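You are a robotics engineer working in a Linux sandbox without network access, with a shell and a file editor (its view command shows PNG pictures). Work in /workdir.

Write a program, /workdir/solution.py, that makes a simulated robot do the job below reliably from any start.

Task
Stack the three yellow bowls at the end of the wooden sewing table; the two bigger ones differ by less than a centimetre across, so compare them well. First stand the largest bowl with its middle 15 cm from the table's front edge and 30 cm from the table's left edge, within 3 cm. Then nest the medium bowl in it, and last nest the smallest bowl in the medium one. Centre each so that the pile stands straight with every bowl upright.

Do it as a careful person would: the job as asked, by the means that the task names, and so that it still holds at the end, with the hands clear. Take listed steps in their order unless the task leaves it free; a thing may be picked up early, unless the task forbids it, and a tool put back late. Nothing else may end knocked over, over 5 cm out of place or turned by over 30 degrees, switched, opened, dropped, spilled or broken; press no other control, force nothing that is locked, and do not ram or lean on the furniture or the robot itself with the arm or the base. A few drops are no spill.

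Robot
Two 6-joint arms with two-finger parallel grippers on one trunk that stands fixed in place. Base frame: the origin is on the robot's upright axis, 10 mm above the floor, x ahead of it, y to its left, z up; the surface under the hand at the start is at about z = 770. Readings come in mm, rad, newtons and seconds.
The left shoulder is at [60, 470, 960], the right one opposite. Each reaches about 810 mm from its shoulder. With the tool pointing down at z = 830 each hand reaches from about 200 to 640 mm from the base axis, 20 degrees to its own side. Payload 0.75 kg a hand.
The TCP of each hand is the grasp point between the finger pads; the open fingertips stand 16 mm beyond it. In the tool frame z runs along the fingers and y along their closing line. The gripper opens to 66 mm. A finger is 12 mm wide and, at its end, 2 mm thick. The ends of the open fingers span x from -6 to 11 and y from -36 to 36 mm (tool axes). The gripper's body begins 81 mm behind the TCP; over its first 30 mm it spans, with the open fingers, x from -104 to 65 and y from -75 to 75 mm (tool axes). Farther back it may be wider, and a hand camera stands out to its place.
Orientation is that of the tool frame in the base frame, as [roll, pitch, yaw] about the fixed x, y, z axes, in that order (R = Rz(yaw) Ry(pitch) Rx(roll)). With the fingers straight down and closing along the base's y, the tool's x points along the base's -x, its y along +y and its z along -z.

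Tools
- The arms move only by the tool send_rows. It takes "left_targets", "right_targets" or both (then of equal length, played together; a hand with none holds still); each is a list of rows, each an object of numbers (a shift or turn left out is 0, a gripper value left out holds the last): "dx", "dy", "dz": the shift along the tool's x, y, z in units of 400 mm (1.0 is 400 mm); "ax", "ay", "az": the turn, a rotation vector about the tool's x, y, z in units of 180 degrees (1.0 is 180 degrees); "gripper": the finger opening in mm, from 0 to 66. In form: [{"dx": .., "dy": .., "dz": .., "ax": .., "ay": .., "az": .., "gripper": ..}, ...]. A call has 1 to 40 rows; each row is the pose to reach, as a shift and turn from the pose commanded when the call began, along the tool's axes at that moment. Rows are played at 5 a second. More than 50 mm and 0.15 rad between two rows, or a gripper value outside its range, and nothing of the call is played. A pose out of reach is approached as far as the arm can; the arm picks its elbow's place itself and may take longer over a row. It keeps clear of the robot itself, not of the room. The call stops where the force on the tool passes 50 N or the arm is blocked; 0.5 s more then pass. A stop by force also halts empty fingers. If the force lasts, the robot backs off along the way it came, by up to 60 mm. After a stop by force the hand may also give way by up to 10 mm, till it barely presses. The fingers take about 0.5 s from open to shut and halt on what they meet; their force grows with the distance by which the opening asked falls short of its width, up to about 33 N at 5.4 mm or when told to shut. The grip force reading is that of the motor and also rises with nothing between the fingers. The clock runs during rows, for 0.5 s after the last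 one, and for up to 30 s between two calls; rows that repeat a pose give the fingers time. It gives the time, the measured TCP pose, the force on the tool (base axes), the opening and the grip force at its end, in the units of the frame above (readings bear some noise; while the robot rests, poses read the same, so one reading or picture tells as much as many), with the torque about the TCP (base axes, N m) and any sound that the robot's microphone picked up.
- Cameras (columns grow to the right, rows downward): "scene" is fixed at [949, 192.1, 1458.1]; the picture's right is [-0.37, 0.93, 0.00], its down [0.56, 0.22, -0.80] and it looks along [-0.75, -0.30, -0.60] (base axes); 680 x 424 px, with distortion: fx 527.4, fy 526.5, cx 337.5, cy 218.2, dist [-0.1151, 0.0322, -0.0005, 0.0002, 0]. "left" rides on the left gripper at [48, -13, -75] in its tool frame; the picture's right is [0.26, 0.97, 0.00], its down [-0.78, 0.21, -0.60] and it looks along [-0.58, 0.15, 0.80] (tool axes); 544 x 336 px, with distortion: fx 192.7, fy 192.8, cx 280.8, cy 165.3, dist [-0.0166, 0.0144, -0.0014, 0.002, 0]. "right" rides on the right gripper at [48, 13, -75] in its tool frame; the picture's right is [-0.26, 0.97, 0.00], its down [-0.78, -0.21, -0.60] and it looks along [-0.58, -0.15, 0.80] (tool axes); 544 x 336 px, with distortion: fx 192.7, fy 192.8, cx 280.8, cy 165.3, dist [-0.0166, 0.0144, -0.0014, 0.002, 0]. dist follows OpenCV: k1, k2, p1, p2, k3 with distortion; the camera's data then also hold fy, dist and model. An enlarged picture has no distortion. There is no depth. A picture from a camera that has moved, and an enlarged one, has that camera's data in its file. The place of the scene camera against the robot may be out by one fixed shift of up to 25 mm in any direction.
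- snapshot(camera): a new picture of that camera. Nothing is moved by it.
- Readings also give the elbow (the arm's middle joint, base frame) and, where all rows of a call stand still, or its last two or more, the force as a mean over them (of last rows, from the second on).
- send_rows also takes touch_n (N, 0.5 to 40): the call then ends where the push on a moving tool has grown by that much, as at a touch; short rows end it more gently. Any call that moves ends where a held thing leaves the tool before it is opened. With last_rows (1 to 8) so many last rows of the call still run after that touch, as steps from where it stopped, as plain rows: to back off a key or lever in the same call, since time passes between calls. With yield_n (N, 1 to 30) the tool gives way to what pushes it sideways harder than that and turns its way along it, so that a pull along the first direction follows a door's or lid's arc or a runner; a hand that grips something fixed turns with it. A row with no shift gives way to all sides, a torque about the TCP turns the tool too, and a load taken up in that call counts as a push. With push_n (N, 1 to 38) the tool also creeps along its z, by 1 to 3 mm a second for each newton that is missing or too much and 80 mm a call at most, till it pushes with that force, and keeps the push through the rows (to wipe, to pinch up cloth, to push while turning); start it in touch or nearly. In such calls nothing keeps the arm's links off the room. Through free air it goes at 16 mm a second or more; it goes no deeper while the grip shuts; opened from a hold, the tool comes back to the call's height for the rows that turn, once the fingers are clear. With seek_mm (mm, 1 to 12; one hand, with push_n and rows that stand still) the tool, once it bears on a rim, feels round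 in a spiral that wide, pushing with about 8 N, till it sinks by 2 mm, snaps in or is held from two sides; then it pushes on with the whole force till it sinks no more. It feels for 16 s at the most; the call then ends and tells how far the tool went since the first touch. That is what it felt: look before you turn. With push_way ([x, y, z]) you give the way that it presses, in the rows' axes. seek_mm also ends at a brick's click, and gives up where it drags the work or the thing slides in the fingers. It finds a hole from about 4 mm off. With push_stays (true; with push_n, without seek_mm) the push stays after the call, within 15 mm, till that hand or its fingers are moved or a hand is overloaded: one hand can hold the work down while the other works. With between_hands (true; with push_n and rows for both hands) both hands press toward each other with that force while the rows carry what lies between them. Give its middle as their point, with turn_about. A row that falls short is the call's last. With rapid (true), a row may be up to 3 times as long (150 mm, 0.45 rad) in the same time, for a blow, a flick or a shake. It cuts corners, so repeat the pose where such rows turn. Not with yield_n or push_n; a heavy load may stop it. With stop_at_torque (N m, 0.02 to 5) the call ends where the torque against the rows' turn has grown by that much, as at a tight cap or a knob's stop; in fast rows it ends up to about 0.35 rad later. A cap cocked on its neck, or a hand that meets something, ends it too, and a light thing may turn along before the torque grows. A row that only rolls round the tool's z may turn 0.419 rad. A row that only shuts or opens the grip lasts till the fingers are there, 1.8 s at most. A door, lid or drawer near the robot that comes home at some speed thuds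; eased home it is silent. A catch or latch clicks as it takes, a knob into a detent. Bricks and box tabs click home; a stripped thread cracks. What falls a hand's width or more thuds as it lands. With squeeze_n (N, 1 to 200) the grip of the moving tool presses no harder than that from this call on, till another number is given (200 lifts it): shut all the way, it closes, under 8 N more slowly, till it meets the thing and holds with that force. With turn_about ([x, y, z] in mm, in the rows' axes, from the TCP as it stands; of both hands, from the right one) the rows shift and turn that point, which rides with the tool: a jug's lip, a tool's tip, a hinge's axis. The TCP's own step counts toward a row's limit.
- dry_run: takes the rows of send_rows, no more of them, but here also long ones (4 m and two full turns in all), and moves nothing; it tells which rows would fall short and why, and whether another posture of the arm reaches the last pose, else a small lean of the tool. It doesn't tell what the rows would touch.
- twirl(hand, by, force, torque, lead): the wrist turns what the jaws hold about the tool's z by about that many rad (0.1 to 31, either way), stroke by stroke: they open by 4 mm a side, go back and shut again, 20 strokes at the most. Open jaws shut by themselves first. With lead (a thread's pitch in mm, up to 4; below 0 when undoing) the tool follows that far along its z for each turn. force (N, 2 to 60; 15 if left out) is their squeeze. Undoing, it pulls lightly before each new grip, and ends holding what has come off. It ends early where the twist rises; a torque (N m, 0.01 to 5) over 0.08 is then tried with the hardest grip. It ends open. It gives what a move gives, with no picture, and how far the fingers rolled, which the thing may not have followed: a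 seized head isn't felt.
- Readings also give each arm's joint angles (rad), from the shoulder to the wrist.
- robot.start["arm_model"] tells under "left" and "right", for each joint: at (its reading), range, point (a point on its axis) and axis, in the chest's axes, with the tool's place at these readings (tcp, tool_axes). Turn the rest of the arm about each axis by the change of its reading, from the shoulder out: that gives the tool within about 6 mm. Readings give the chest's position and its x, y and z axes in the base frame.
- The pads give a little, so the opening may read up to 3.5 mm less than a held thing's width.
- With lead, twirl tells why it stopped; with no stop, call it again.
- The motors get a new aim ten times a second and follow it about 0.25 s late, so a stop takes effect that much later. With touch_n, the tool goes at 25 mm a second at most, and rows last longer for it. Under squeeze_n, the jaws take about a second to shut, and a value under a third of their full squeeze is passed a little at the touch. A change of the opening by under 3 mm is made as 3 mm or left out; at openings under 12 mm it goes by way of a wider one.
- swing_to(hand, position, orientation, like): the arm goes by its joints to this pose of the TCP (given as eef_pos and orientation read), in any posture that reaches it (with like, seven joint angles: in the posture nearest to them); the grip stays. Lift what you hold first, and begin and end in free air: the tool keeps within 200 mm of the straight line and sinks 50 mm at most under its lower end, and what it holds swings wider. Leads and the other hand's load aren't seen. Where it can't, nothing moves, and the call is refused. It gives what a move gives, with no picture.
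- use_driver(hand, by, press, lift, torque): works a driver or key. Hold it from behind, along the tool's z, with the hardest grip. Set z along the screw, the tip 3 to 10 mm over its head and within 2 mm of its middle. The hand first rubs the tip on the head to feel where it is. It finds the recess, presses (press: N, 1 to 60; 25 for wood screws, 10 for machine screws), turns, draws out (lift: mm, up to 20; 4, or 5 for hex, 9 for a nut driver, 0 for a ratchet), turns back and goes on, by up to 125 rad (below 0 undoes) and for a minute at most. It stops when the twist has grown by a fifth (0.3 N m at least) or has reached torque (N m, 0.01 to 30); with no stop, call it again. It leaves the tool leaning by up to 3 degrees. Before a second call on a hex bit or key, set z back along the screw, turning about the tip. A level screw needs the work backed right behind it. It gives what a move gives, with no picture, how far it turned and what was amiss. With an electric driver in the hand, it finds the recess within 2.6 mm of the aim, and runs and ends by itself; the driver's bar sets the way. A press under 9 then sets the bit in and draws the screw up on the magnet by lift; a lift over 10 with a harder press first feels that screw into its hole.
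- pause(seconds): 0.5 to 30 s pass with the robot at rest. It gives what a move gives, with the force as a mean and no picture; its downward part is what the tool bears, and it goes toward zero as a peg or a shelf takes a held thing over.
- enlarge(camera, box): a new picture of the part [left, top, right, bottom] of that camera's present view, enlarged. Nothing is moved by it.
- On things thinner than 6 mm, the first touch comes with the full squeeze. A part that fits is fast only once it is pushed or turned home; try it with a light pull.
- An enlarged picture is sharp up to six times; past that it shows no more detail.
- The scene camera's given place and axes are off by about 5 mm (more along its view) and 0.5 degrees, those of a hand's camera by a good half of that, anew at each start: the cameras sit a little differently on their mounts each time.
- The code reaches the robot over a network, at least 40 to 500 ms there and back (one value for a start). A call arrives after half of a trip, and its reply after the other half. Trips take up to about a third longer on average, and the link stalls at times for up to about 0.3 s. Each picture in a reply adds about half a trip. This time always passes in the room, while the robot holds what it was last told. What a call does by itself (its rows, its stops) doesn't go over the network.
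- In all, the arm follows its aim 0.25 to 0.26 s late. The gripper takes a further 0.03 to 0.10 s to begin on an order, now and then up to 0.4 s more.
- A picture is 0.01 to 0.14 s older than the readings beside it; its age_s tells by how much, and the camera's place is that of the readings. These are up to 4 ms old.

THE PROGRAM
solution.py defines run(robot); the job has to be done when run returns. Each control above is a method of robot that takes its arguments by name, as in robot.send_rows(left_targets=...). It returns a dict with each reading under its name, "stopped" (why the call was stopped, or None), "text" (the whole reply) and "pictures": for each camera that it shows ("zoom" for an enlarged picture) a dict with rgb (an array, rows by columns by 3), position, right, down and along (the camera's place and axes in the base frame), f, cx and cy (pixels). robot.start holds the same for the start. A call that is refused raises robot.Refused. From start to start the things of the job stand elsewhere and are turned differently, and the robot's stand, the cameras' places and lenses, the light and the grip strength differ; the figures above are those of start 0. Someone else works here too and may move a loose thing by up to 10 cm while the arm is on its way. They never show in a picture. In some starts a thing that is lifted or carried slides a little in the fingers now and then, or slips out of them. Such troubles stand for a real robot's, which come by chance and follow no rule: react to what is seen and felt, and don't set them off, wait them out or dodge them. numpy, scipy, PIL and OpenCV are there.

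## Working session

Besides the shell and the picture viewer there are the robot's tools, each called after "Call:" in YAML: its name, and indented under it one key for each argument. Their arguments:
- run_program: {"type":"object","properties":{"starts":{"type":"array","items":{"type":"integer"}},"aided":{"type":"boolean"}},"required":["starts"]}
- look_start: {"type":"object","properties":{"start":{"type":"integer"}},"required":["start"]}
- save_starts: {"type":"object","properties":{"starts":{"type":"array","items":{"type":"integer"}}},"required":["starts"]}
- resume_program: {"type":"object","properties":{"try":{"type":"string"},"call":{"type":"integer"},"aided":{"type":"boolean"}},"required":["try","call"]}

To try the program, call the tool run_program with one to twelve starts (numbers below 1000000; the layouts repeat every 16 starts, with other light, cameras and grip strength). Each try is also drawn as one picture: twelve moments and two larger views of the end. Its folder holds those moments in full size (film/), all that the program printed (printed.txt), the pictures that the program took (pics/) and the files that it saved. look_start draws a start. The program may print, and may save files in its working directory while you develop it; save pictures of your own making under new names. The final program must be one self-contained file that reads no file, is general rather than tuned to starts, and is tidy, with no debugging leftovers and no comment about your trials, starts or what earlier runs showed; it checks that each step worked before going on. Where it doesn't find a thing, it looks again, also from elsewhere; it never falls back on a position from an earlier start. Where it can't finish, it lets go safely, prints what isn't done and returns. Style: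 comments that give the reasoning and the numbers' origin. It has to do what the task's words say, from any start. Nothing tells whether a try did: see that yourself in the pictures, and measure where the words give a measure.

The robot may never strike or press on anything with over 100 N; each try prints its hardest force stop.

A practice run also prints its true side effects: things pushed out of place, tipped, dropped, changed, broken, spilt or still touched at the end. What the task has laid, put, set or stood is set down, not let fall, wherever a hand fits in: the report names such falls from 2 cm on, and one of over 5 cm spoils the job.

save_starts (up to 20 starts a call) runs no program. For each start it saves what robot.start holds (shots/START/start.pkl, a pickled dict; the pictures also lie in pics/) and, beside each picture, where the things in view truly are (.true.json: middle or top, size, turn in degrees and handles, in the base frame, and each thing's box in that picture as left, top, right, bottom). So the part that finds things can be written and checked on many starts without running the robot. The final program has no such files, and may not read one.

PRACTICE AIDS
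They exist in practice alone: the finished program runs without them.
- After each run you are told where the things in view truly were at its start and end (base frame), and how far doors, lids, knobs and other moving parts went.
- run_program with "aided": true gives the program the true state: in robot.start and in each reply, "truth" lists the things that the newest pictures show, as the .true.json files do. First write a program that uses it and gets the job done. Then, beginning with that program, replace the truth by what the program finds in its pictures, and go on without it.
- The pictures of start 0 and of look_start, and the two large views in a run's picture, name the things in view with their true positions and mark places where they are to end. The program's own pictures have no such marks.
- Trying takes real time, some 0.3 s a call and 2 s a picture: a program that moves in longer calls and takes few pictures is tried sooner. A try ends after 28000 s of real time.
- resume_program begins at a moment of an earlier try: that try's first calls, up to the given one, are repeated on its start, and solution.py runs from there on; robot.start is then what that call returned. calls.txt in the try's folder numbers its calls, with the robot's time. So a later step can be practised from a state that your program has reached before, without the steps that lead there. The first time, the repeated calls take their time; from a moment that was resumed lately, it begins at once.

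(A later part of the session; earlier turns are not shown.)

```bash
cd /workdir/dev; cat job.py | head -420
```

```text
# -------------------------------------------------------------------------------------- moving

class Arm:
    """One arm with its gripper and its camera."""

    # Friction holds the shoulder and the elbow this far short of their aim.
    SLACK = np.radians([0.95, 0.4])

    def __init__(self, robot, name):
        self.robot, self.name = robot, name
        self.side = 1 if name == "left" else -1
        model = robot.start["arm_model"][name]
        chain = np.array([model["point"][k] for k in (1, 3, 5)] + [model["tcp"]]) + robot.start["chest position"]
        self.shoulder = chain[0]
        self.upper, self.fore, self.hand = np.linalg.norm(np.diff(chain, axis=0), axis=1)
        self.slack = np.zeros(2)    # -1 to 1: the way that shoulder and elbow turned last
        self.skew = np.zeros(3)     # rotation vector from the tool as read to the true one, in the arm's plane
        self.wood = None            # the table's yellowness in this camera
        self.load = None            # the bowl in the fingers, in tool axes
        self.origin = None          # where that bowl stood
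        self.read(robot.start)

    def read(self, reply):
        roll, pitch, yaw = reply[self.name + "_orientation"]
        self.read_axes = rotation([0, 0, yaw]) @ rotation([0, pitch, 0]) @ rotation([roll, 0, 0])
        self.position = np.array(reply[self.name + "_eef_pos"], float)
        self.opening = reply[self.name + "_grip_width"]

    def homeward(self, point):
        return unit(flat(self.shoulder - point))

    def plane(self, position):
        """Axes that swing with the arm. Its joints' errors do so too, however the hand is rolled."""
        return np.column_stack([self.homeward(position), np.cross(UP, self.homeward(position)), UP])

    def correction(self, position):
        return rotation(self.plane(position) @ self.skew)

    @property
    def axes(self):
        return self.correction(self.position) @ self.read_axes

    def chain(self, position, axes):
        """Shoulder, elbow, wrist and TCP for a pose of the tool."""
        wrist = position - self.hand * axes[:, 2]
        line = wrist - self.shoulder
        span = min(np.linalg.norm(line), self.upper + self.fore - 0.1)
        rise = np.arccos(np.clip((self.upper ** 2 + span ** 2 - self.fore ** 2) / (2 * self.upper * span), -1, 1))
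        elbow = self.shoulder + self.upper * rotation(rise * unit(np.cross(line, UP))) @ unit(line)
        return np.array([self.shoulder, elbow, wrist, position])

    def pitches(self, position, axes):
        """The angles of shoulder and elbow for a pose of the tool."""
        shoulder, elbow, wrist, _ = self.chain(position, axes)
        ahead = unit(flat(wrist - shoulder))
        upper, fore = (np.arctan2(link[2], link @ ahead) for link in (elbow - shoulder, wrist - elbow))
        return np.array([upper, fore - upper])

    def aim(self, position, axes):
        """The pose to ask for, so that the arm comes to rest at this one despite its friction."""
        shoulder, elbow, wrist, _ = self.chain(position, axes)
        hinge = unit(np.cross(wrist - shoulder, UP))
        for pivot, angle in zip((shoulder, elbow), self.slack * self.SLACK):
            turn = rotation(angle * hinge)
            position, axes = pivot + turn @ (position - pivot), turn @ axes
        return position, axes

    @staticmethod
    def row(origin, frame, position, axes):
        values = np.r_[frame.T @ (position - origin) / 400, rotation_vector(frame.T @ axes) / np.pi]
        return dict(zip(("dx", "dy", "dz", "ax", "ay", "az"), values.tolist()))

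    def move(self, position, axes=None, opening=None, step=25.0, dwell=1):
        """Go straight to a pose in rows of this many mm, and check the arrival and the load.

        A row of 25 mm or 0.1 rad stays within the robot's limits even where the slack changes sides.
        """
        shift = position - self.position
        turn = np.zeros(3) if axes is None else rotation_vector((self.correction(position) @ self.read_axes).T @ axes)
        count = min(int(max(np.linalg.norm(shift), 250 * np.linalg.norm(turn)) / step) + 1, 40 - dwell)
        origin, frame = self.aim(self.position, self.read_axes)
        before = self.pitches(self.position, self.read_axes)
        rows = []
        for share in np.arange(1, count + 1) / count:
            pose = self.position + share * shift, self.read_axes @ rotation(share * turn)
            after = self.pitches(*pose)
            self.slack = np.clip(self.slack + (after - before) / np.radians(0.1), -1, 1)
            before = after
            rows.append(self.row(origin, frame, *self.aim(*pose)))
        if opening is not None:
            rows = [dict(row, gripper=opening) for row in rows]
        reply = self.robot.send_rows(**{self.name + "_targets": rows + rows[-1:] * dwell})
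        self.read(reply)
        if reply["stopped"]:
            self.slack = np.zeros(2)
        if opening and self.opening > opening - 3:
            self.load = None
        if self.load and self.opening < 1.2:        # a wall reads 3 to 5 mm, empty fingers 0
            self.load = None
            raise Setback("the bowl is not in the fingers")
        if reply["stopped"] or np.linalg.norm(position - self.position) > 30:
            raise Setback(f"the {self.name} arm fell short ({reply['stopped'] or 'no reason given'})")

    def settle(self, position, axes, within, step=10.0):
        """Move, and correct up to twice, until the tool is so many mm and about a degree from the pose."""
        for _ in range(3):
            turn = np.linalg.norm(rotation_vector(self.axes.T @ axes))
            if np.linalg.norm(position - self.position) < within and turn < 0.02:
                return
            self.move(position, axes, step=step)

    def reaches(self, position, axes):
        row = self.row(self.position, self.axes, position, axes)
        return "fall short" not in self.robot.dry_run(**{self.name + "_targets": [row]})["text"]

    def facing(self, outward, lean=LEAN, up=UP):
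        """Tool axes with the fingers down, closing along outward, and the wrist leaning that way."""
        z = -np.cos(lean) * up - np.sin(lean) * outward
        y = self.side * (np.sin(lean) * up - np.cos(lean) * outward)
        return np.column_stack([np.cross(y, z), y, z])

    def pinch_pose(self, bowl, outward, depth):
        """The pose with the fingers astride the wall on that side, their tips so far below the rim."""
        outward = unit(outward - (outward @ bowl.axis) * bowl.axis)
        axes = self.facing(outward, LEAN, bowl.axis)
        return bowl.centre + bowl.radius * (1 - WALL / 2) * outward + (depth - TIP) * axes[:, 2], axes

    def viewing_pose(self, bowl, height):
        """The pose with the fingertips so far over the rim; from 100 mm on, all the bowl is in view."""
        return self.pinch_pose(bowl, self.homeward(bowl.centre), -height)

    def look(self, table=None):
        """A picture from the hand, with the fingers masked and the known skew allowed for.

        Given the table's height, the wood's colour is taken afresh; that needs some distance.
        """
        view = View(self.robot.snapshot(camera=self.name)["pictures"][self.name], self.wood)
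        for side in (1, -1):
            for part in (FINGER, KNUCKLE):
                view.hide(self.position + ((part + [0, self.opening / 2, 0]) * [1, side, 1]) @ self.read_axes.T, 7)
        turn = self.correction(self.position)
        view.position, view.axes = self.position + turn @ (view.position - self.position), view.axes @ turn.T
        if table is not None:
            view.learn_wood(table)
            self.wood = view.wood
        return view

    def sight(self, guess, within):
        """The bowl as the hand sees it, which has to be within so many mm of the guess."""
        view = self.look()
        bowl = seek_bowl(view, guess) if within > 35 else fit_bowl(view, guess, from_hand(view, guess, 7))
        if bowl.match < 0.5 or np.linalg.norm(bowl.centre - guess.centre) > within:
            raise Setback("the bowl is not where it was seen last")
        return bowl

    def level_by(self, bowl):
        """A standing bowl is a spirit level: the tilt that it seems to have is the hand's own.

        One look is good to about 2 degrees only, so it counts little more than those before it.
        """
        turn = rotation(0.6 * rotation_vector(turn_onto(bowl.axis, UP)))
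        self.skew = self.plane(self.position).T @ rotation_vector(turn @ self.correction(self.position))
        return Bowl(self.position + turn @ (bowl.centre - self.position), bowl.radius)

    def note_load(self, bowl):
        self.load = Bowl(self.axes.T @ (bowl.centre - self.position), bowl.radius, self.axes.T @ bowl.axis)

    def held(self):
        return Bowl(self.position + self.axes @ self.load.centre, self.load.radius, self.axes @ self.load.axis)

    def grip_depth(self):
        """How far the fingertips reach below the rim of the held bowl."""
        return (self.load.centre - [0, 0, TIP]) @ self.load.axis

    def inspect_load(self):
        """Measure how the bowl hangs in the fingers; gives the picture, with that bowl masked."""
        view = self.look()
        radius = self.load.radius
        x, y, z = self.axes.T
        outward = -self.side * np.cos(LEAN) * y - np.sin(LEAN) * z
        axis = self.side * np.sin(LEAN) * y - np.cos(LEAN) * z
        pads = self.position + 5 * z

        def freedoms(bowl):
            return shifts(1.5 * x, 1.5 * y, 6 * z) + turns(bowl, pads, 2, [x, y, 3 * axis])

        # The pads fix the wall, but it may have slid toward the tips, and its facets may swing it round
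        # by up to 11 degrees. Held by no more than its brim, the bowl also droops.
        guesses = []
        for depth, droop in ((22, 0), (10, 0), (3, 12)):
            bowl = Bowl(self.position + (TIP - depth) * z - radius * (1 - WALL / 2) * outward, radius, axis)
            ways = [swing * axis + droop * np.cross(outward, axis) for swing in (-6, 6)]
            guesses += map(bowl.changed, turns(bowl, pads, 1, ways))
        bowl = best_fit(view, guesses, freedoms)
        if bowl.match < 0.5:
            raise Setback("the bowl hangs askew in the fingers")
        self.note_load(bowl)
        view.hide(bowl.surface(), 6)
        return view

    def carrying_pose(self, centre, tilt=0.0):
        """The pose that brings the held bowl's rim there, the pinched side raised by tilt (rad)."""
        outward = self.homeward(centre)
        axes = self.facing(outward)
        axes = turn_onto(axes @ self.load.axis, UP - tilt * outward) @ axes
        # The bowl tilts about a point half a radius down, where its wall meets another bowl's.
        return centre - tilt * self.load.radius / 2 * outward - axes @ self.load.centre, axes

    def release(self):
        """Open a little and draw the fingers off along the wall."""
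        self.move(self.position, opening=AJAR, dwell=4)
        self.move(self.position + 50 * unit(UP - self.axes[:, 2]), step=8)

    def put_back(self):
        """Set the held bowl down where it came from, over anything of a bowl's height."""
        if apart(self.held().centre, self.origin) > 30:
            self.move(flat(self.position) + (self.origin[2] + 120) * UP, step=15)
            self.move(*self.carrying_pose(self.origin + 120 * UP), step=20)
        self.move(self.position + (self.origin[2] - self.held().centre[2] - 3) * UP, step=8)
        self.release()


# ------------------------------------------------------------------------------------- the job

class Job:
    """Places are kept as the scene camera sees them; each pick measures an arm's offset from that."""

    def __init__(self, robot):
        self.robot = robot
        self.arms = [Arm(robot, "left"), Arm(robot, "right")]
        self.eye = np.array(robot.start["pictures"]["scene"]["position"], float)
        self.scene_shift = np.zeros(3)
        self.table = 780.0      # within a centimetre or so of the stated height; the survey measures it
        self.radii = self.goal = self.edges = None
        # Spots that the arms should not hide from the scene camera: at first, all the work area.
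        self.watched = [np.array([x, y, self.table + 50]) for x in (320, 480) for y in (-220, 0, 200)]
        self.setbacks = []      # since the last step that went through
        self.undone = "the bowls are not found, and none is placed"

    @property
    def variation(self):
        """0, 1 or -1: a step that keeps failing is tried from one side and then from the other."""
        return (0, 0, 1, -1)[len(self.setbacks) % 4]

    def by_distance(self, point):
        return sorted(self.arms, key=lambda arm: apart(arm.shoulder, point))

    def park(self, arm, choice=0):
        """Take the arm to the best, second or third best of three places out of the scene camera's way."""
        axes = arm.facing(BACK, 0)
        places = [np.array([x, arm.side * y, self.table + 260]) for x, y in ((320, 440), (150, 230), (250, 640))]

        def clearance(place):
            chain = arm.chain(place, axes)
            links = np.vstack([np.linspace(a, b, 8) for a, b in zip(chain, chain[1:])])
            # Half a bowl and half a hand make 170 mm; more than that is no gain.
            return min(170, min(distance_to_segment(links, self.eye, spot).min() for spot in self.watched))

        place = sorted(places, key=clearance, reverse=True)[choice]
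        # First up, over a cocked bowl (170 mm), and a little homeward, for a stretched arm's sake.
        rise = self.table + 210 - arm.position[2]
        if rise > 15:
            arm.move(arm.position + rise * (UP + 0.3 * arm.homeward(arm.position)), step=15)
        if np.linalg.norm(place - arm.position) > 30 or degrees_between(arm.axes[:, 1], axes[:, 1]) > 20:
            arm.move(place, axes, WIDE)

    def scene_view(self):
        view = View(self.robot.snapshot(camera="scene")["pictures"]["scene"])
        view.position += self.scene_shift
        view.learn_wood(self.table)
        return view

    def close_up(self, scene, bowl, others):
        """A bowl as measured in an enlarged picture, and whether it is beyond doubt.

        That tells radii a few tenths of a millimetre apart.
        """
        pixels = scene.project(bowl.surface())
        half = min(0.85 * np.ptp(pixels, axis=0).max() / scene.size[1], 0.5) * scene.size
        middle = np.clip((pixels.max(0) + pixels.min(0)) / 2, half, scene.size - half)
        box = np.r_[middle - half, middle + half].astype(int).tolist()
        view = View(self.robot.enlarge(camera="scene", box=box)["pictures"]["zoom"], scene.wood)
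        view.position += self.scene_shift
        for other in others:
            if apart(other.centre, self.eye) < apart(bowl.centre, self.eye):
                view.hide(other.surface(), 8)
        # Close in from outside, since the inner rims of a pile look much like an outline, too.
        bowl = bowl.changed(on_table(bowl, 0.1)[2])
        for _ in range(2):
            bowl = fit_bowl(view, bowl, on_table(bowl, 0.04))
        bowl.holds, straight = count_nested(view, bowl, self.radii[2]) if self.radii else (0, True)
        return bowl, straight and bowl.match > 0.8 and bowl.seen > 0.5

    def overview(self, arm, x, y):
        """A picture from high up, looking between the open fingers along the table toward the other arm."""
        axes = arm.facing(BACK, 0, unit([0, -0.1 * arm.side, 1]))
        arm.move(np.array([x, y, self.table + 370]), axes, WIDE)
        return arm.look(self.table)

    def examine(self, doubt):
        """Look down on what may be a bowl; from aslant, one on its side can pass for a standing one."""
        arm = self.by_distance(doubt.centre)[0]
        pose = arm.viewing_pose(Bowl(doubt.centre, 0), 150 + 20 * self.variation)
        if not arm.reaches(*pose):
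            return None
        arm.move(*pose, WIDE)
        view = arm.look(self.table)
        self.park(arm)
        patches = [patch for patch in round_patches(view, self.table) if apart(patch.centre, doubt.centre) < 70]
        foot = flat((patches + [doubt])[0].centre) + self.table * UP
        # A hand can't tell the two big bowls apart. With a size between theirs, the other one decides.
        sizes = [np.mean(self.radii[:2]), self.radii[2]] if self.radii else [doubt.radius]
        lying = np.cos(TIPPED) * UP + np.sin(TIPPED) * doubt.spokes(12)
        # Whether it stands or lies on the table, the middle of its round belly is 0.8 radii up.
        attitudes = [(UP, 0.8)] + [(axis, height) for axis in lying for height in (0.8, 0.8 + PERCH)]
        fits = guesses = [Bowl(foot + size * (height * UP + (HEIGHT - 0.8) * axis), size, axis)
                          for size in sizes for axis, height in attitudes]
        for spread in (12, 5):
            fits = [fit_bowl(view, fit, from_hand(view, fit, spread)) for fit in fits]
        # A wrong size fits as well, but at a wrong height.
        merits = [fit.score - abs(fit.centre - guess.centre)[2] / 400 for fit, guess in zip(fits, guesses)]
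        bowl = fits[np.argmax(merits)]
        if bowl.match < 0.75 or bowl.seen < 0.5 or patterned(view, bowl):
            return None
        # Of a standing bowl, the scene camera has the better measure, if it got the size right.
        if not bowl.tipped and doubt.match > 0.55 and abs(doubt.radius / bowl.radius - 1) < 0.07:
            bowl.centre, bowl.holds = doubt.centre, doubt.holds
        return bowl

    def take_stock(self):
        """The bowls on the table, the pile or else the largest first; or one that is tipped, alone."""
        def new(bowl, known):
            return all(apart(bowl.centre, other.centre) > other.radius + 20 for other in known)

        def count():
            return sum(1 + bowl.holds for bowl in bowls)

        # An arm may hide a bowl, or part of one: look again with the arms elsewhere.
        bowls, doubts, examined = [], [], []
        for choice in range(3):
            if count() < 3:
                for arm in self.arms:
                    self.park(arm, choice)
                scene = self.scene_view()
                for bowl in sorted(find_bowls(scene, self.table), key=lambda bowl: apart(bowl.centre, self.eye)):
                    if new(bowl, bowls):
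                        bowl, sure = self.close_up(scene, bowl, bowls)
                        (bowls if sure else doubts).append(bowl)
        # The hands look at what is left in doubt, into the pile, and for what the scene camera can't see.
        doubts = sorted(doubts, key=lambda bowl: -bowl.match) + [bowl for bowl in bowls if bowl.holds]
        lookouts = [(arm, y * arm.side) for y in (240, 400) for arm in self.arms]
        while count() < 3 and (doubts or lookouts):
            if not doubts:
                arm, y = lookouts.pop(0)
                found = find_bowls(self.overview(arm, 380, y), self.table)
                doubts = [bowl for bowl in found if bowl.match > 0.5 and new(bowl, bowls)]
                self.park(arm)
            elif new(doubt := doubts.pop(0), examined):
                examined.append(doubt)
                bowl = self.examine(doubt)
                if bowl and bowl.tipped:
                    return [bowl]
                if bowl and new(bowl, bowls):
                    bowls.append(bowl)
        if count() != 3:
            raise Setback(f"{count()} bowls are seen standing straight, not 3")
        return sorted(bowls, key=lambda bowl: (-bowl.holds, -bowl.radius))

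    def survey(self, bowls):
        """Measure the table's height, the bowls' true sizes and the place for the pile."""
        bowls = sorted(bowls, key=lambda bowl: -bowl.centre[1])
        left, right = self.arms
        views = []
        # A near look by each hand ties the bowls to the arms and shows how that hand is tilted.
        for arm, bowl in ((right, bowls[-1]), (left, bowls[0])):
            arm.move(*arm.viewing_pose(bowl, 130), WIDE)
            views.append(arm.look(self.table))
            seen = seek_bowl(views[-1], bowl)
            if seen.match > 0.6:
                arm.level_by(seen)
            self.park(right)
        # From over the table's left end, the left hand sees the corner and all bowls in one picture.
        x, y = min(bowl.centre[0] for bowl in bowls), bowls[0].centre[1] + 40 * self.variation
        views += [self.overview(left, x + 35, y + 30), self.overview(left, x + 5, y + 80)]
        if any(min(apart(bowl.centre, other.centre) for other in bowls) > 8 for bowl in self.take_stock()):
            raise Setback("a bowl was moved while it served as a landmark")

        matches = [match_bowls(view, bowls) for view in views]
        eye = self.eye + self.scene_shift
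        scale, shift = reconcile(eye, views, matches)
        bowls = [Bowl(eye + shift + scale * (bowl.centre - eye), scale * bowl.radius) for bowl in bowls]
        self.scene_shift += shift
        self.table = bowls[0].centre[2] - HEIGHT * bowls[0].radius

        # It takes two bowls to tell how a hand's camera is turned. Each picture votes with the length
        # of edge it shows, and those within 18 mm of the best-backed place are averaged.
        usable = [view for view, pairs in zip(views[2:], matches[2:]) if len(pairs) > 1] + [self.scene_view()]
        corners, edges, lengths = map(np.array, zip(*(find_corner(view, self.table, bowls) for view in usable)))
        goals = corners + FROM_FRONT * edges[:, 0] - FROM_LEFT * edges[:, 1]
        votes = (apart(goals[:, None], goals) < 18) * lengths
        best = np.argmax(votes.sum(1))
        if votes[best].sum() < 100:
            raise Setback("the table's corner can't be made out")
        self.goal, self.edges = np.average(goals, axis=0, weights=votes[best]), edges[best]
        self.radii = sorted((bowl.radius for bowl in bowls), reverse=True)
        self.watched = [bowl.middle for bowl in bowls] + [self.goal + 50 * UP]

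    def choose_side(self, arm, bowl, others, depth):
        """The side to pinch: toward the shoulder, as far as the other bowls and the edges allow."""
        def cost(outward):
            position, axes = arm.pinch_pose(bowl, outward, depth)
            # The open outer finger and its knuckle reach 25 to 70 mm out from the wall.
            finger = position + np.outer([25, 70], outward)
            room = [apart(finger, other.centre).min() - other.radius - 15 for other in others]
            body = position + BODY @ axes.T
            room.append(np.maximum(body[:, 0] - DECK_FRONT, body[:, 2] - DECK_TOP).min())
            # A bowl held by its rim falls toward the fingers, so there should be table on that side.
            behind, leftward = self.edges @ (bowl.centre + 50 * outward - self.goal)
```

```bash
cd /workdir/dev; sed -n 420,600p job.py; cat wrap.py; cat mk.sh fin.sh; cat mkrun.py; cat few.py drop.py
```

```text
            behind, leftward = self.edges @ (bowl.centre + 50 * outward - self.goal)
            brink = max(0, 65 - min(FROM_FRONT + behind, FROM_LEFT - leftward))
            return degrees_between(outward, liked) + 10 * max(0, 25 - min(room)) + 3 * brink

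        liked = rotation(0.5 * self.variation * UP) @ arm.homeward(bowl.centre)
        sides = [np.array([np.cos(a), np.sin(a), 0]) for a in np.radians(np.arange(90, 271, 10))]
        for outward in sorted(sides, key=cost):
            if arm.reaches(*arm.pinch_pose(bowl, outward, depth)):
                return outward
        raise Setback("the bowl is out of reach")

    def pick(self, target, others, depth, lift):
        """Pinch a bowl and lift it; gives the arm, and its offset from the scene camera's places."""
        arm = self.by_distance(target.centre)[0]
        outward = self.choose_side(arm, target, others, depth)
        bowl = target
        # Come down along the wall, looking with the whole bowl in view, just over the rim and astride it.
        for back, step, within in ((120, 25, 45), (40, 15, 20), (0, 10, 12)):
            position, axes = arm.pinch_pose(bowl, outward, depth)
            arm.move(position - back * axes[:, 2], axes, APPROACH, step)
            seen = arm.sight(bowl, within)
            bowl = arm.level_by(seen) if back else Bowl((seen.centre + bowl.centre) / 2, bowl.radius)
        arm.settle(*arm.pinch_pose(bowl, outward, depth), within=3)
        arm.origin = bowl.centre
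        arm.note_load(bowl)
        arm.move(arm.position, opening=0, dwell=4)
        arm.move(arm.position + lift * UP, step=10)
        arm.inspect_load()
        if arm.grip_depth() < depth / 2:
            raise Setback("the bowl has slid toward the fingertips")
        return arm, bowl.centre - target.centre

    @staticmethod
    def carry_low(arm, offset, spot, others, lift):
        """Take the held bowl over a spot, no higher than it must go: should it slip, it hardly falls."""
        radius, start = arm.load.radius, arm.origin - offset + lift * UP
        height = start[2]
        for other in others:
            # The bowl narrows downward: go so high that it passes each rim on the way by 15 mm.
            room = distance_to_segment(flat(other.centre), flat(start), flat(spot)) - other.radius - 15
            if room < radius:
                over = np.interp(room / radius, PROFILE[::-1, 0], -PROFILE[::-1, 1], left=HEIGHT + 0.2)
                height = max(height, other.centre[2] + over * radius)
        if height > start[2] + 3:
            arm.move(arm.position + (height - start[2]) * UP, step=15)
        arm.move(*arm.carrying_pose(flat(spot) + height * UP + offset), step=20 if lift == LIFT else 6)

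    def stand(self, bowl, spot, others):
        """Stand a bowl, with whatever is nested in it, on a spot of the table."""
        lift = SKIM if bowl.holds or apart(bowl.centre, spot) < 40 else LIFT
        arm, offset = self.pick(bowl, others, BRIM if bowl.holds == 2 else DEEP, lift)
        self.carry_low(arm, offset, spot, others, lift)
        arm.inspect_load()
        centre = spot + offset + HEIGHT * bowl.radius * UP
        arm.settle(*arm.carrying_pose(centre + SKIM * UP), within=3)
        arm.move(*arm.carrying_pose(centre - UP), step=5)
        arm.release()

    def clear_away(self, bowl, others):
        """Stand a bowl beside the place for the pile, with room for a finger between them."""
        def cost(spot):
            room = min(apart(spot, other.centre) - other.radius - bowl.radius for other in others)
            return apart(spot, bowl.centre) + 50 * max(0, 20 - room)

        spots = [self.goal + [x, y] @ self.edges for x in (0, -60) for y in (185, -185, -260, -335)]
        self.stand(bowl, min(spots, key=cost), others)

    def nest(self, bowl, pile, others):
        """Lower a bowl into the pile, steering by both rims in the same picture."""
        nested = pile.holds
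        arm, offset = self.pick(bowl, others, SHALLOW, LIFT)
        # A bowl that slips from the pile's height rolls on toward the side it was held by. So it is
        # raised beside the pile and half behind it, where there is most table on that side.
        beside = (pile.radius + bowl.radius + 25) * np.array([0.55, 0.84 * arm.side]) @ self.edges
        self.carry_low(arm, offset, pile.centre + beside, others, LIFT)
        arm.inspect_load()
        pile = Bowl(pile.centre + offset, pile.radius)
        above = pile.centre + (HEIGHT * bowl.radius + 20 + 5 * nested) * UP     # the foot 20 mm over the top rim
        arm.move(arm.position + (above - arm.held().centre) * UP, step=20)
        arm.move(*arm.carrying_pose(above), step=20)
        seat = HEIGHT * (bowl.radius - pile.radius) + FLOORS[nested] * pile.radius
        # The walls leave 15 mm of play at 70 mm over the seat, and 6 mm at 35.
        for height, spread in ((70, 4), (35, 2)):
            seen = fit_bowl(arm.inspect_load(), pile, shifts(*np.diag([spread, spread, 2])))
            if seen.match < 0.45 or apart(seen.centre, pile.centre) > 20:
                raise Setback("the pile is not where it was seen last")
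            pile = seen
            arm.settle(*arm.carrying_pose(pile.centre + (seat + height) * UP), within=spread)
        # No finger fits between seated bowls, so the bowl slides down the last 10 mm by itself, with
        # the pinched side a little higher. The two big ones would wedge even a fingertip, and the
        # pile would come up with it, so that stays 4 mm over the large bowl's rim.
        position, axes = arm.carrying_pose(pile.centre + (seat + 10) * UP, np.radians(4))
        if not nested:
            position[2] = max(position[2], pile.centre[2] + TIP + 4)
        arm.settle(position, axes, within=2.5, step=5)
        arm.release()

    def set_upright(self, bowl):
        """Roll a bowl that lies on the table back onto its foot, by hooking the top of its rim."""
        if bowl.surface()[:, 2].min() > self.table + PERCH / 2 * bowl.radius:
            raise Setback("a bowl is wedged askew in another, and would drag that along")
        arm = self.by_distance(bowl.centre)[0]
        axes = arm.facing(arm.homeward(bowl.centre))

        def beside_top(ahead, height):
            top = bowl.centre + bowl.radius * unit(UP - bowl.axis[2] * bowl.axis)
            return top + ahead * unit(flat(bowl.axis)) + height * UP - TIP * axes[:, 2]

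        for height, within in ((80, 35), (30, 20)):
            arm.move(beside_top(35, height), axes, AJAR)
            bowl = arm.sight(bowl, within)
        # By PROFILE, the weight comes over the foot after 0.6 radii.
        for point in ((35, 20), (35, -25), (-0.8 * bowl.radius, -25)):
            arm.move(beside_top(*point), axes, 0, step=6)

    def step(self):
        """Look at the table and do what is due next; gives True once nothing is."""
        bowls = self.take_stock()
        if bowls[0].tipped:
            self.undone = "a bowl lies on its side, and the pile is not finished"
            self.set_upright(bowls[0])
            raise Setback("a bowl was tipped")
        if self.goal is None:
            self.undone = "the place for the pile is not found, and no bowl is placed"
            return self.survey(bowls)

        pile, loose = bowls[0], bowls[1:]
        for bowl, radius in zip(bowls, self.radii[:1] + self.radii[1 + pile.holds:]):
            if abs(bowl.radius / radius - 1) > 0.08:
                raise Setback("the bowls on the table are not of the expected sizes")
            bowl.radius, bowl.axis = radius, UP

        def besides(bowl):
            return [other for other in bowls if other is not bowl]

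        miss = apart(pile.centre, self.goal)
        missing = ("no bowl is nested", "the small bowl is not nested", "all are nested")[pile.holds]
        self.undone = f"the large bowl was last seen {miss:.0f} mm from its place; {missing}"
        if miss > LEEWAY[pile.holds]:
            for bowl in loose:
                if apart(bowl.centre, self.goal) < pile.radius + bowl.radius + 8:
                    return self.clear_away(bowl, besides(bowl))
            return self.stand(pile, self.goal, loose)
        if loose:
            return self.nest(loose[0], pile, besides(loose[0]))
        return True


def run(robot):
    job = Job(robot)
    troubles = (Setback, robot.Refused)
    # Five rounds do it: survey, three bowls and the last look. The rest are for setbacks.
    for _ in range(24):
        try:
            for arm in job.arms:
                if arm.load:
                    arm.put_back()
            if job.step():
                print("Done: the three bowls stand nested at their place.")
                return
            job.setbacks.clear()
        except troubles as trouble:
            print(f"Setback: {trouble}.")
            job.setbacks.append(str(trouble))
            if job.setbacks.count(str(trouble)) == 5:     # no longer chance; trying on won't mend it
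                break
    for arm in job.arms:
        try:
            if arm.load:
                arm.put_back()
            job.park(arm)
        except troubles as trouble:
            print(f"The {arm.name} hand is not clear: {trouble}.")
    print(f"Not done: {job.undone}.")


# ---------------- development wrapper ----------------
import pickle, sys, traceback
np.set_printoptions(precision=1, suppress=True, linewidth=200)
LOG = []; FITS = []; STATE = {'T': {}, 'n': 0, 'r': None, 'cam': None}
class Spy:
    def __init__(s, robot):
        s._r = robot; s.start = robot.start; s.Refused = robot.Refused; s._rec('start', {}, robot.start)
    def _rec(s, name, kw, r):
        d = dict(r); d['pictures'] = {c: {k: v for k, v in p.items() if k != 'rgb'} for c, p in (r.get('pictures') or {}).items()}
        LOG.append((name, kw, d)); STATE['n'] = len(LOG) - 1
        if 'left_eef_pos' in r: STATE['r'] = r
        if d['pictures']:
            STATE['cam'] = list(d['pictures'])[0]
            if r.get('truth'):
                for t in r['truth']:
                    if t['name'].endswith('bowl'):
                        o = STATE['T'].get(t['name'])
                        if o is None or o['centre'] != t['centre'] or o['tilt'] != t['tilt']:
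                            print(f"      TRUE {t['name'][0]} {np.array(t['centre']).astype(int)} tilt {t['tilt']} foot {t['centre'][2]-t['size'][2]/2:.0f} R {(t['size'][0]+t['size'][1])/4}")
                        STATE['T'][t['name']] = t
        if name == 'send_rows':
            h = 'left' if 'left_targets' in kw else 'right'
            f = sys._getframe(2); tgt = f.f_locals.get('position')
            who = '<'.join(x.name for x in traceback.extract_stack()[-4:-6:-1])
            print(f"{STATE['n']:3d} t{r['t']:.0f} {h[0]} {who} n{len(kw[h+'_targets'])} at {np.array(r[h+'_eef_pos']).round().astype(int)} err {np.array(r[h+'_eef_pos'])-tgt if tgt is not None else ''} w{r[h+'_grip_width']} F{np.array(r[h+'_contact_force']).round().astype(int)}", r['stopped'] or '', 'REACH' if 'out of reach' in r['text'] else '', [l for l in r['text'].split('\n') if 'sound' in l.lower() or 'thud' in l] or '')
    def __getattr__(s, name):
        f = getattr(s._r, name)
        def call(**kw):
            r = f(**kw); s._rec(name, kw, r); return r
        return call
_fit = fit_bowl
def fit_bowl(view, guess, freedoms, *a, **kw):
    b = _fit(view, guess, freedoms, *a, **kw)
    f = sys._getframe(1)
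    while f.f_code.co_name.startswith('<'): f = f.f_back
    who = f.f_code.co_name
    FITS.append(dict(n=STATE['n'], who=who, view=view, guess=guess, fit=b, pos=view.position.copy(), axes=view.axes.copy(), freedoms=freedoms, T=dict(STATE['T'])))
    s = ''
    if STATE['T']:
        mid = b.centre - b.axis * (HEIGHT * b.radius / 2 - 0.75)
        t = min(STATE['T'].values(), key=lambda t: np.linalg.norm(mid - t['centre']) + 15 * abs((t['size'][0] + t['size'][1]) / 4 - b.radius))
        s = f"{t['name'][0]} err {mid - t['centre']}"
    if who not in ('find_bowls', 'seek_bowl', 'examine'):
        print(f"   {STATE['n']:3d} fit {who} {b.centre} R{b.radius:.1f} tilt {np.degrees(b.axis[:2])} d {b.centre-guess.centre} m{b.match:.2f} s{b.seen:.2f}", s)
    return b
_run = run
def run(robot):
    real = getattr(robot, 'replay', None) is not True
    keep = sys.stdout
    if real: sys.stdout = open('log.txt', 'w')
    try: _run(Spy(robot))
    except Exception: print(traceback.format_exc())
    if real:
        sys.stdout.close(); sys.stdout = keep
        pickle.dump(LOG, open('log.pkl', 'wb'))
        print(''.join(l for l in open('log.txt') if l[0].isalpha())[-600:])
_survey = Job.survey
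def _s(self, *a, **k):
    r = _survey(self, *a, **k); print('SURVEY goal', self.goal, 'radii', np.array(self.radii), 'shift', self.scene_shift); return r
Job.survey = _s
_fc = find_corner
def find_corner(*a):
    r = _fc(*a); print('      corner goal', r[0] + 150 * r[1][0] - 300 * r[1][1], round(r[2])); return r
_il = Arm.inspect_load
def inspect_load(self, *a, **k):
    r = _il(self, *a, **k); print(f'      depth {self.grip_depth():.0f}'); return r
Arm.inspect_load = inspect_load
_vi = View.__init__
def _v(self, picture, *a, **k):
    _vi(self, picture, *a, **k); self.rgb = picture['rgb']
View.__init__ = _v
_rel = Arm.release
def release(self):
    if STATE['T']: self.robot.snapshot(camera=self.name)
    return _rel(self)
Arm.release = release
_ts = Job.take_stock
def _t(self):
    r = _ts(self); print('      stock', [(b.centre[:2].round().astype(int).tolist(), round(b.radius, 1), b.holds, bool(b.tipped)) for b in r]); return r
Job.take_stock = _t
_sb = seek_bowl
def seek_bowl(v, g):
    b = _sb(v, g); print(f"   {STATE['n']:3d} fit seek {b.centre} R{b.radius:.1f} tilt {np.degrees(b.axis[:2])} d {b.centre-g.centre} m{b.match:.2f} s{b.seen:.2f}"); return b
_ex = Job.examine
def _e(self, g):
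    b = _ex(self, g); print("    examine None") if b is None else print(f"   {STATE['n']:3d} fit examine {b.centre} R{b.radius:.1f} axis {100*b.axis} d {b.centre-g.centre} m{b.match:.2f} s{b.seen:.2f}"); return b
Job.examine = _e
cd /workdir/dev && cat vis.py job.py wrap.py > ../solution.py && python3 -m py_compile ../solution.py && rm -rf ../__pycache__
cd /workdir/dev && cat vis.py job.py > ../solution.py && python3 -m py_compile ../solution.py && rm -rf ../__pycache__
awk 'length>120{print FILENAME": "FNR" too long"}' ../solution.py
python3 - <<'P'
import ast,re
s=open('/workdir/solution.py').read(); t=ast.parse(s)
names=[n.name for n in ast.walk(t) if isinstance(n,(ast.FunctionDef,ast.ClassDef))]+[n.id for n in ast.walk(t) if isinstance(n,ast.Name) and isinstance(n.ctx,ast.Store)]+[n.attr for n in ast.walk(t) if isinstance(n,ast.Attribute) and isinstance(n.ctx,ast.Store)]+[n.arg for n in ast.walk(t) if isinstance(n,ast.arg)]
used={n.id for n in ast.walk(t) if isinstance(n,ast.Name) and isinstance(n.ctx,ast.Load)}|{n.attr for n in ast.walk(t) if isinstance(n,ast.Attribute) and isinstance(n.ctx,ast.Load)}
print('unused',sorted(set(names)-used), len(s.split('\n')),'lines')
P
# usage: mkrun.py run:start [pre.py] ; builds a solution that goes on with the job from a resumed moment
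import pickle,re,sys,numpy as np
from rp import rundir
d=rundir(sys.argv[1]); L=pickle.load(open(d+'/log.pkl','rb')); yaw=pickle.load(open('goals.pkl','rb'))[int(d.split('start')[-1])%16][1]
v=[float(x) for x in re.findall(r'-?\d+\.?\d*',[l for l in open(d+'/log.txt') if l.startswith('SURVEY')][0])]
pre=open(sys.argv[2]).read() if len(sys.argv)>2 else ''
open('../solution.py','w').write(''.join(open(f).read() for f in('vis.py','job.py','wrap.py'))+f'''
MODEL={L[0][2]['arm_model']!r}
_ji=Job.__init__
def _j(s,robot):
    _ji(s,robot); s.goal=np.array({v[:3]}); s.table=s.goal[2]; s.radii={v[3:6]}; s.scene_shift=np.array({v[6:9]}); s.edges=rotation({float(yaw)}*UP).T[:2]
    s.watched=[s.goal+[x,y,50] for x,y in((0,0),(0,190),(-80,-200),(80,-190))]
Job.__init__=_j
_lk=Arm.look
Arm.look=lambda s,table=None:_lk(s,{v[2]} if s.wood is None else table)
{pre}
_r2=run
def run(robot):
    st=dict(robot.pause(seconds=0.5)); st['arm_model']=MODEL; st['pictures']=robot.snapshot(camera='scene')['pictures']
    class R:
        start=st; replay=None
        def __getattr__(s,n): return getattr(robot,n)
    _r2(R())
''')
_range=range
def range(*a): return _range(8) if a==(24,) else _range(*a)
_step=Job.step
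def _first(s):
    Job.step=_step; arm=s.arms[HAND]
    arm.move(arm.position + BACKOFF * unit([0.55, 0.84 * arm.side, 0]) + 8 * UP)
    s.robot.send_rows(**{arm.name + '_targets': [dict(gripper=10)] * 5})
Job.step=_first
```

```bash
cd /workdir/dev; cat t31.py; echo ----; cat t30.py; echo ----; cat rp.py; echo ---; cat t21.py; echo ---; cat ed.py; cat lg.sh F.sh; ls /workdir; ls /workdir/runs | tail -40
```

```text
from zs import *
from vis import *
from rp import draw,mont
np.set_printoptions(precision=0,suppress=True)
nm=lambda z:z['f'].split('/')[3][1:3]+':'+z['f'].split('/')[3][9:]+':'+z['f'][-12:-9]
Z=[z for z in load([24,25,26,28,34]) if z['b'][1]>66 and z['m']>.5 and z['n']<3 and (nm(z)[:2]!='34' or '168' in nm(z))]
U=[]
for z in Z:
    if all(np.linalg.norm(z['b'][0]-u['b'][0])>3 for u in U): U.append(z)
def f(z):
    v=View(pic(z['f']),z['wood']); p=Bowl(*z['b']); c=count_nested(v,p,.76*p.radius); b=fit_cocked(v,p,p.radius*.95); im=cv2.imread(z['f']); draw(im,v,b)
    return (nm(z),round(z['m'],2),c[0],int(c[1]),b.middle-p.middle,'tilt',round(degrees_between(b.axis,UP)),'head',round(np.degrees(np.arctan2(*b.axis[1::-1]))),round(b.match,2),round(b.score,2),round(b.seen,2)),im[:,130:550]
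with Pool(2) as P: R=P.map(f,U)
for r in R: print(*r[0])
mont([r[1] for r in R],5,'a.png',[r[0][0] for r in R],scale=.6)
----
import sys; sys.argv[1:1]=['vis']
from t19 import *
VAR={'now':([0],[0,1],1,1),'sw3':([-1.3,0,1.3],[0,1],1,1),'sw2':([-1,1],[0,1],1,1),'sw2d3':([-1,1],[-.4,.3,1],1,1),'sw3d3':([-1.3,0,1.3],[-.4,.3,1],1,1),'sw3d3n':([-1.3,0,1.3],[-.4,.3,1],.67,1),'sw2x2':([-1,1],[0,1],1,2)}
def one(f):
    D=[d for d in pickle.load(open(f,'rb')) if d['who'] in('sight','inspect_load') and d['r']!='19:21']; o=[]; prev=None
    def err(x,d):
        t=min(d['T'].values(),key=lambda t:np.linalg.norm(x.middle-t['centre'])+15*abs((t['size'][0]+t['size'][1])/4-x.radius)); return x.middle-t['centre'],t
    for d in D:
        if d['who']=='sight': e0=err(m.Bowl(*d['fit'][:3]),d)[0]; k=0; continue
        if prev is None: prev=d; continue
        v,_=mk(d,0); g0,g1=m.Bowl(*prev['guess'][:3]),m.Bowl(*d['guess'][:3]); prev=None; k+=1
        for name,(sws,ds,sc,rep) in VAR.items():
            fr=np.array(d['fr']); fr[[2,5]]*=sc
            F=[m.Bowl(g0.centre+a*(g1.centre-g0.centre),g0.radius,g0.axis).changed(s*d['fr'][-1]) for s in sws for a in ds]
            x=max((m.fit_bowl(v,g,fr) for g in F),key=lambda b:b.score)
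            if rep>1: x=m.fit_bowl(v,x,fr)
            e,t=err(x,d); o.append((name+' '+t['name'][0],np.linalg.norm((e-e0)[:2]),abs(e-e0)[2],x.match,k,d['r']+':'+str(d['n'])))
    return o
with Pool(2) as P: o=sum(P.map(one,sorted(glob.glob('ds/*.pkl'))),[])
for k in sorted({x[0] for x in o}):
    X=[x for x in o if x[0]==k]; a=np.array([x[1:5] for x in X]); f=a[a[:,3]==1]
    print(f'{k:9}',len(a),'xy',np.percentile(a[:,0],[50,90,100]).round(1),'z',np.percentile(a[:,1],[50,90,100]).round(1),'first',f[:,:2].max(0).round(1),'m',a[:,2].min().round(2),X[a[:,1].argmax()][5])
----
import pickle, cv2, numpy as np, glob, sys, io, contextlib, types
from mont import mont
from common import dots
class Replay:
    replay=True
    class Refused(Exception): pass
    def __init__(s,d):
        s.d=d; s.L=pickle.load(open(d+'/log.pkl','rb')); s.i=0
        nums=sorted({f.split('/')[-1].split('_')[0] for f in glob.glob(d+'/pics/*.png')},key=int); s.num=dict(zip([i for i,l in enumerate(s.L) if l[2]['pictures']],nums)); s.start=s.get(0)
    def get(s,i):
        r=dict(s.L[i][2]); r['pictures']={c:dict(p,rgb=cv2.imread(f'{s.d}/pics/{s.num[i]}_{c}.png')[...,::-1].copy()) for c,p in r['pictures'].items()}; return r
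    def __getattr__(s,name):
        def call(**kw):
            s.i+=1
            if s.i>=len(s.L) or s.L[s.i][0]!=name: raise KeyboardInterrupt(f'diverged at {s.i} {name}')
            return s.get(s.i)
        return call
def rundir(n): a,b=str(n).split(':'); return f'/workdir/runs/{int(a):03d}_start{b}'
def load(src):
    m=types.ModuleType('sol'); exec(compile(open(src).read(),src,'exec'),m.__dict__); return m
def replay(n,src=None,quiet=True):
    d=rundir(n); m=load(src or d+'/solution.py'); m.R=Replay(d)
    with contextlib.redirect_stdout(io.StringIO() if quiet else sys.stdout):
        try: m.run(m.R)
        except KeyboardInterrupt as e: print(e)
    return m
def draw(im,v,b):
    import vis
    o=np.arange(-2.5,2.6,.5); P,_,st,s=vis.evidence(v,b,o); f=st.max(1)>.25; s=s[:,5]
    for uv,ff,ss in zip(v.project(P),f,s): dots(im,[uv],(0,160,0) if ff and ss else (0,0,255) if ss else (255,0,0),2)
def show(m,ns,cols=3,out='a.png'):
    ims=[]
    for n in ns:
        im=cv2.imread(glob.glob(f'{m.R.d}/pics/{m.R.num[n]}_*.png')[0])
        im0=im.copy()
        for f in m.FITS:
            if f['view'].rgb.shape==im.shape and (f['view'].rgb[...,::-1]==im0).all():
                v=f['view']; v.position,v.axes=f['pos'],f['axes']; draw(im,v,f['fit'])
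        ims.append(cv2.resize(im,(544,336),interpolation=cv2.INTER_AREA))
    mont(ims,cols,out,ns)
if __name__=='__main__':
    show(replay(sys.argv[1]),[int(x) for x in sys.argv[2:]])
---
from rp import *
d=rundir(sys.argv[1]); s=open(d+'/solution.py').read(); open('/tmp/r.py','w').write(s[:s.index('_r2=run')])
_i=Replay.__init__
def init(s,d):
    s.d=d; s.L=pickle.load(open(d+'/log.pkl','rb')); s.i=0; k=[i for i,l in enumerate(s.L) if l[2]['pictures']]
    nums=sorted({f.split('/')[-1].split('_')[0] for f in glob.glob(d+'/pics/*.png')},key=int)[-len(k):]; s.num=dict(zip(k,nums)); s.start=s.get(0)
Replay.__init__=init
m=replay(sys.argv[1],'/tmp/r.py'); ns=[int(x) for x in sys.argv[2:]]
for n in ns:
    F=sorted([f for f in m.FITS if f['n']==n],key=lambda f:-f['fit'].score)
    for f in F[:3]: b=f['fit']; print(n,b.centre,round(b.radius),100*b.axis,round(b.match,2),round(b.score,2),round(b.seen,2))
    for f in F[1:]:
        if f['who']=='examine': m.FITS=[g for g in m.FITS if g is not f]
show(m,ns,len(ns))
---
class Ed:
    def __init__(s,f): s.f=f; s.s=open(f).read()
    def rep(s,a,b):
        assert s.s.count(a)==1,(s.s.count(a),a)
        s.s=s.s.replace(a,b); open(s.f,'w').write(s.s)
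J=Ed('/workdir/dev/job.py'); V=Ed('/workdir/dev/vis.py')
# usage: lg.sh run:start from to [drop-regex]
d=/workdir/runs/$(printf %03d ${1%%:*})_start${1##*:}
awk -v a=$2 -v b=$3 '$1~/^[0-9]+$/{n=$1} n>=a&&n<=b' $d/log.txt | grep -Ev "${4:-^$}" | sed 's/ F\[[^]]*\]//' | tr -s ' ' | cut -c1-125
sh /workdir/dev/lg.sh $1 $2 $3 "$4" | awk '!(/inspect_load/ && n++%2)' | sed -e 's/ R[0-9.]* / /' -e 's/ d \[[^]]*\]//' | cut -c1-112
dev
pics
runs
shots
solution.py
start0
019_start17
019_start18
019_start19
019_start20
019_start21
019_start22
019_start23
019_start24
019_start25
021_start28
022_start28
023_start28
024_start28
025_start28
026_start28
027_start28
028_start28
029_start6
030_start19
030_start21
030_start30
030_start83
030_start92
031_start30
032_start30
033_start160
033_start161
033_start162
033_start163
033_start164
033_start165
033_start166
033_start167
033_start168
033_start169
034_start163
034_start165
034_start167
034_start168
034_start169
```

```bash
cd /workdir/dev; cat zs.py; sh F.sh 34:168 60 100 'send|move|park' | head -60
```

```text
# cache of fits on every zoom of whole runs
import glob,json,os,pickle,cv2,numpy as np,sys,vis
from multiprocessing import Pool
G=pickle.load(open('/workdir/dev/goals.pkl','rb'))
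def pic(f): return dict(json.load(open(f[:-3]+'json')),rgb=cv2.imread(f)[...,::-1].copy())
def one(d):
    c='/tmp/zt_'+os.path.basename(d)
    if os.path.exists(c): return pickle.load(open(c,'rb'))
    g=G[int(d.split('start')[-1])%16][0]; o=[]; found=None
    for f in sorted(glob.glob(d+'/pics/*_scene.png')+glob.glob(d+'/pics/*_zoom.png')):
        if 'scene' in f: sf=f; found=None; continue
        if found is None:
            s=vis.View(pic(sf)); s.learn_wood(g[2]); found=vis.find_bowls(s,g[2])
        v=vis.View(pic(f),s.wood)
        if not found: continue
        b=min(found,key=lambda b:np.linalg.norm(v.project(b.middle)-v.size/2)); b0=vis.fit_bowl(v,b,vis.on_table(b,.04)); b=b.changed(vis.on_table(b,.1)[2]); b=vis.fit_bowl(v,b,vis.on_table(b,.04)); b=vis.fit_bowl(v,b,vis.on_table(b,.04))
        o.append(dict(f=f,wood=s.wood,b=(b.centre,b.radius),m=b.match,r0=b0.radius,m0=b0.match,n=len(found),atgoal=vis.apart(b.centre,g)<60,el=np.degrees(np.arcsin(vis.unit(v.position-b.centre)[2]))))
    pickle.dump(o,open(c,'wb')); return o
def load(runs):
    with Pool(2) as P: return sum(P.map(one,[d for r in runs for d in sorted(glob.glob(f'/workdir/runs/{int(r):03d}_*'))]),[])
 60 fit close_up [ 359.8 -140.1 850. ] tilt [0. 0.] m1.00 s0.98 s err [-5.2 5.9 8.1]
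 60 fit close_up [ 359.7 -140.2 849.8] tilt [0. 0.] m1.00 s0.98 s err [-5.3 5.8 8.1]
 stock [([445, 12], 75.4, 0, False), ([410, 216], 71.7, 0, False), ([360, -140], 56.8, 0, False)]
 62 t67 l pick<nest n12 at [360 304 977] err [-0.6 3.1 -3.6] w43.9 
 63 fit seek [419. 212.5 874.2] tilt [-0.1 -0.4] m0.94 s0.84
 64 t69 l pick<nest n6 at [381 279 911] err [ 1.3 -1.2 0.5] w43.9 
 65 fit sight [418.5 214.5 872.4] tilt [-0.7 -1. ] m0.98 s0.80 m err [ 3.9 0.2 12. ]
 66 t71 l pick<nest n6 at [383 274 870] err [-0.7 0.2 -0.4] w43.9 
 67 fit sight [417.4 215.7 870.7] tilt [-1.2 -0.7] m0.95 s0.75 m err [ 3.3 1.2 10.3]
 68 t73 l pick<nest n5 at [383 274 869] err [ 0. -0.2 -0.4] w4.4 
 69 t74 l pick<nest n5 at [381 274 897] err [-1.6 0.1 -2.3] w4.4 
 TRUE m [414 215 845] tilt 1 foot 802 71.5
 70 fit inspect_load [416. 215.1 899.4] tilt [ 0.5 -1.2] m0.98 s0.54 m err [ 1.6 1. 12.9]
 depth 20
 71 t77 l carry_low<nest n9 at [507 183 895] err [ 2.6 2.2 -2.3] w3.4 
 TRUE m [567 147 841] tilt 4 foot 798 71.5
 72 fit inspect_load [563.6 145.8 898.9] tilt [-0.7 -1. ] m0.94 s0.56 m err [-3. -0.5 16.4]
 depth 19
 73 t79 l nest<step n6 at [506 183 971] err [-0.9 -0.2 -6. ] w3.4 
 74 t81 l nest<step n9 at [411 62 987] err [ 1.7 -1.1 10.1] w0.0 stopped in row 9 (left hand): the held thing le
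Setback: the bowl is not in the fingers.
 TRUE l [446 4 821] tilt 0 foot 776 75.5
 TRUE m [450 14 850] tilt 22 foot 806 71.5
 77 fit close_up [441.2 7.7 871.6] tilt [0. 0.] m1.00 s1.00 l err [-4.8 3.7 6.9]
 77 fit close_up [441.1 7.7 871.4] tilt [0. 0.] m0.99 s1.00 l err [-4.9 3.7 6.8]
 78 fit close_up [ 359.9 -139.9 850.1] tilt [0. 0.] m1.00 s1.00 s err [-5.1 6.1 8.2]
 78 fit close_up [ 359.8 -140. 850. ] tilt [0. 0.] m1.00 s1.00 s err [-5.2 6. 8.1]
 82 fit close_up [441.2 7.7 871.6] tilt [0. 0.] m0.99 s1.00 l err [-4.8 3.7 6.9]
 82 fit close_up [441.2 7.6 871.4] tilt [0. 0.] m0.99 s1.00 l err [-4.8 3.6 6.8]
 86 fit close_up [441.1 7.7 871.6] tilt [0. 0.] m0.99 s1.00 l err [-4.9 3.7 6.9]
 86 fit close_up [441.2 7.7 871.4] tilt [0. 0.] m0.99 s1.00 l err [-4.8 3.7 6.8]
 88 t107 l examine<_e n26 at [ 416 43 1037] err [ 3.7 0.6 -15.2] w66.0 
 90 fit examine [447.2 18.3 884.6] axis [10.5 78. 61.7] m0.92 s1.00
 stock [([447, 18], 73.4, 0, True)]
Setback: a bowl is wedged askew in another, and would drag that along.
 93 fit close_up [441.1 7.8 871.6] tilt [0. 0.] m0.99 s1.00 l err [-4.9 3.8 6.9]
 93 fit close_up [441.1 7.7 871.4] tilt [0. 0.] m0.99 s1.00 l err [-4.9 3.7 6.8]
 94 fit close_up [ 359.9 -139.9 850.1] tilt [0. 0.] m1.00 s1.00 s err [-5.1 6.1 8.2]
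 94 fit close_up [ 359.8 -140. 850. ] tilt [0. 0.] m1.00 s1.00 s err [-5.2 6. 8.1]
 98 fit close_up [441.1 7.8 871.6] tilt [0. 0.] m0.97 s1.00 l err [-4.9 3.8 7. ]
 98 fit close_up [441.2 7.8 871.5] tilt [0. 0.] m0.99 s1.00 l err [-4.8 3.8 6.9]
```

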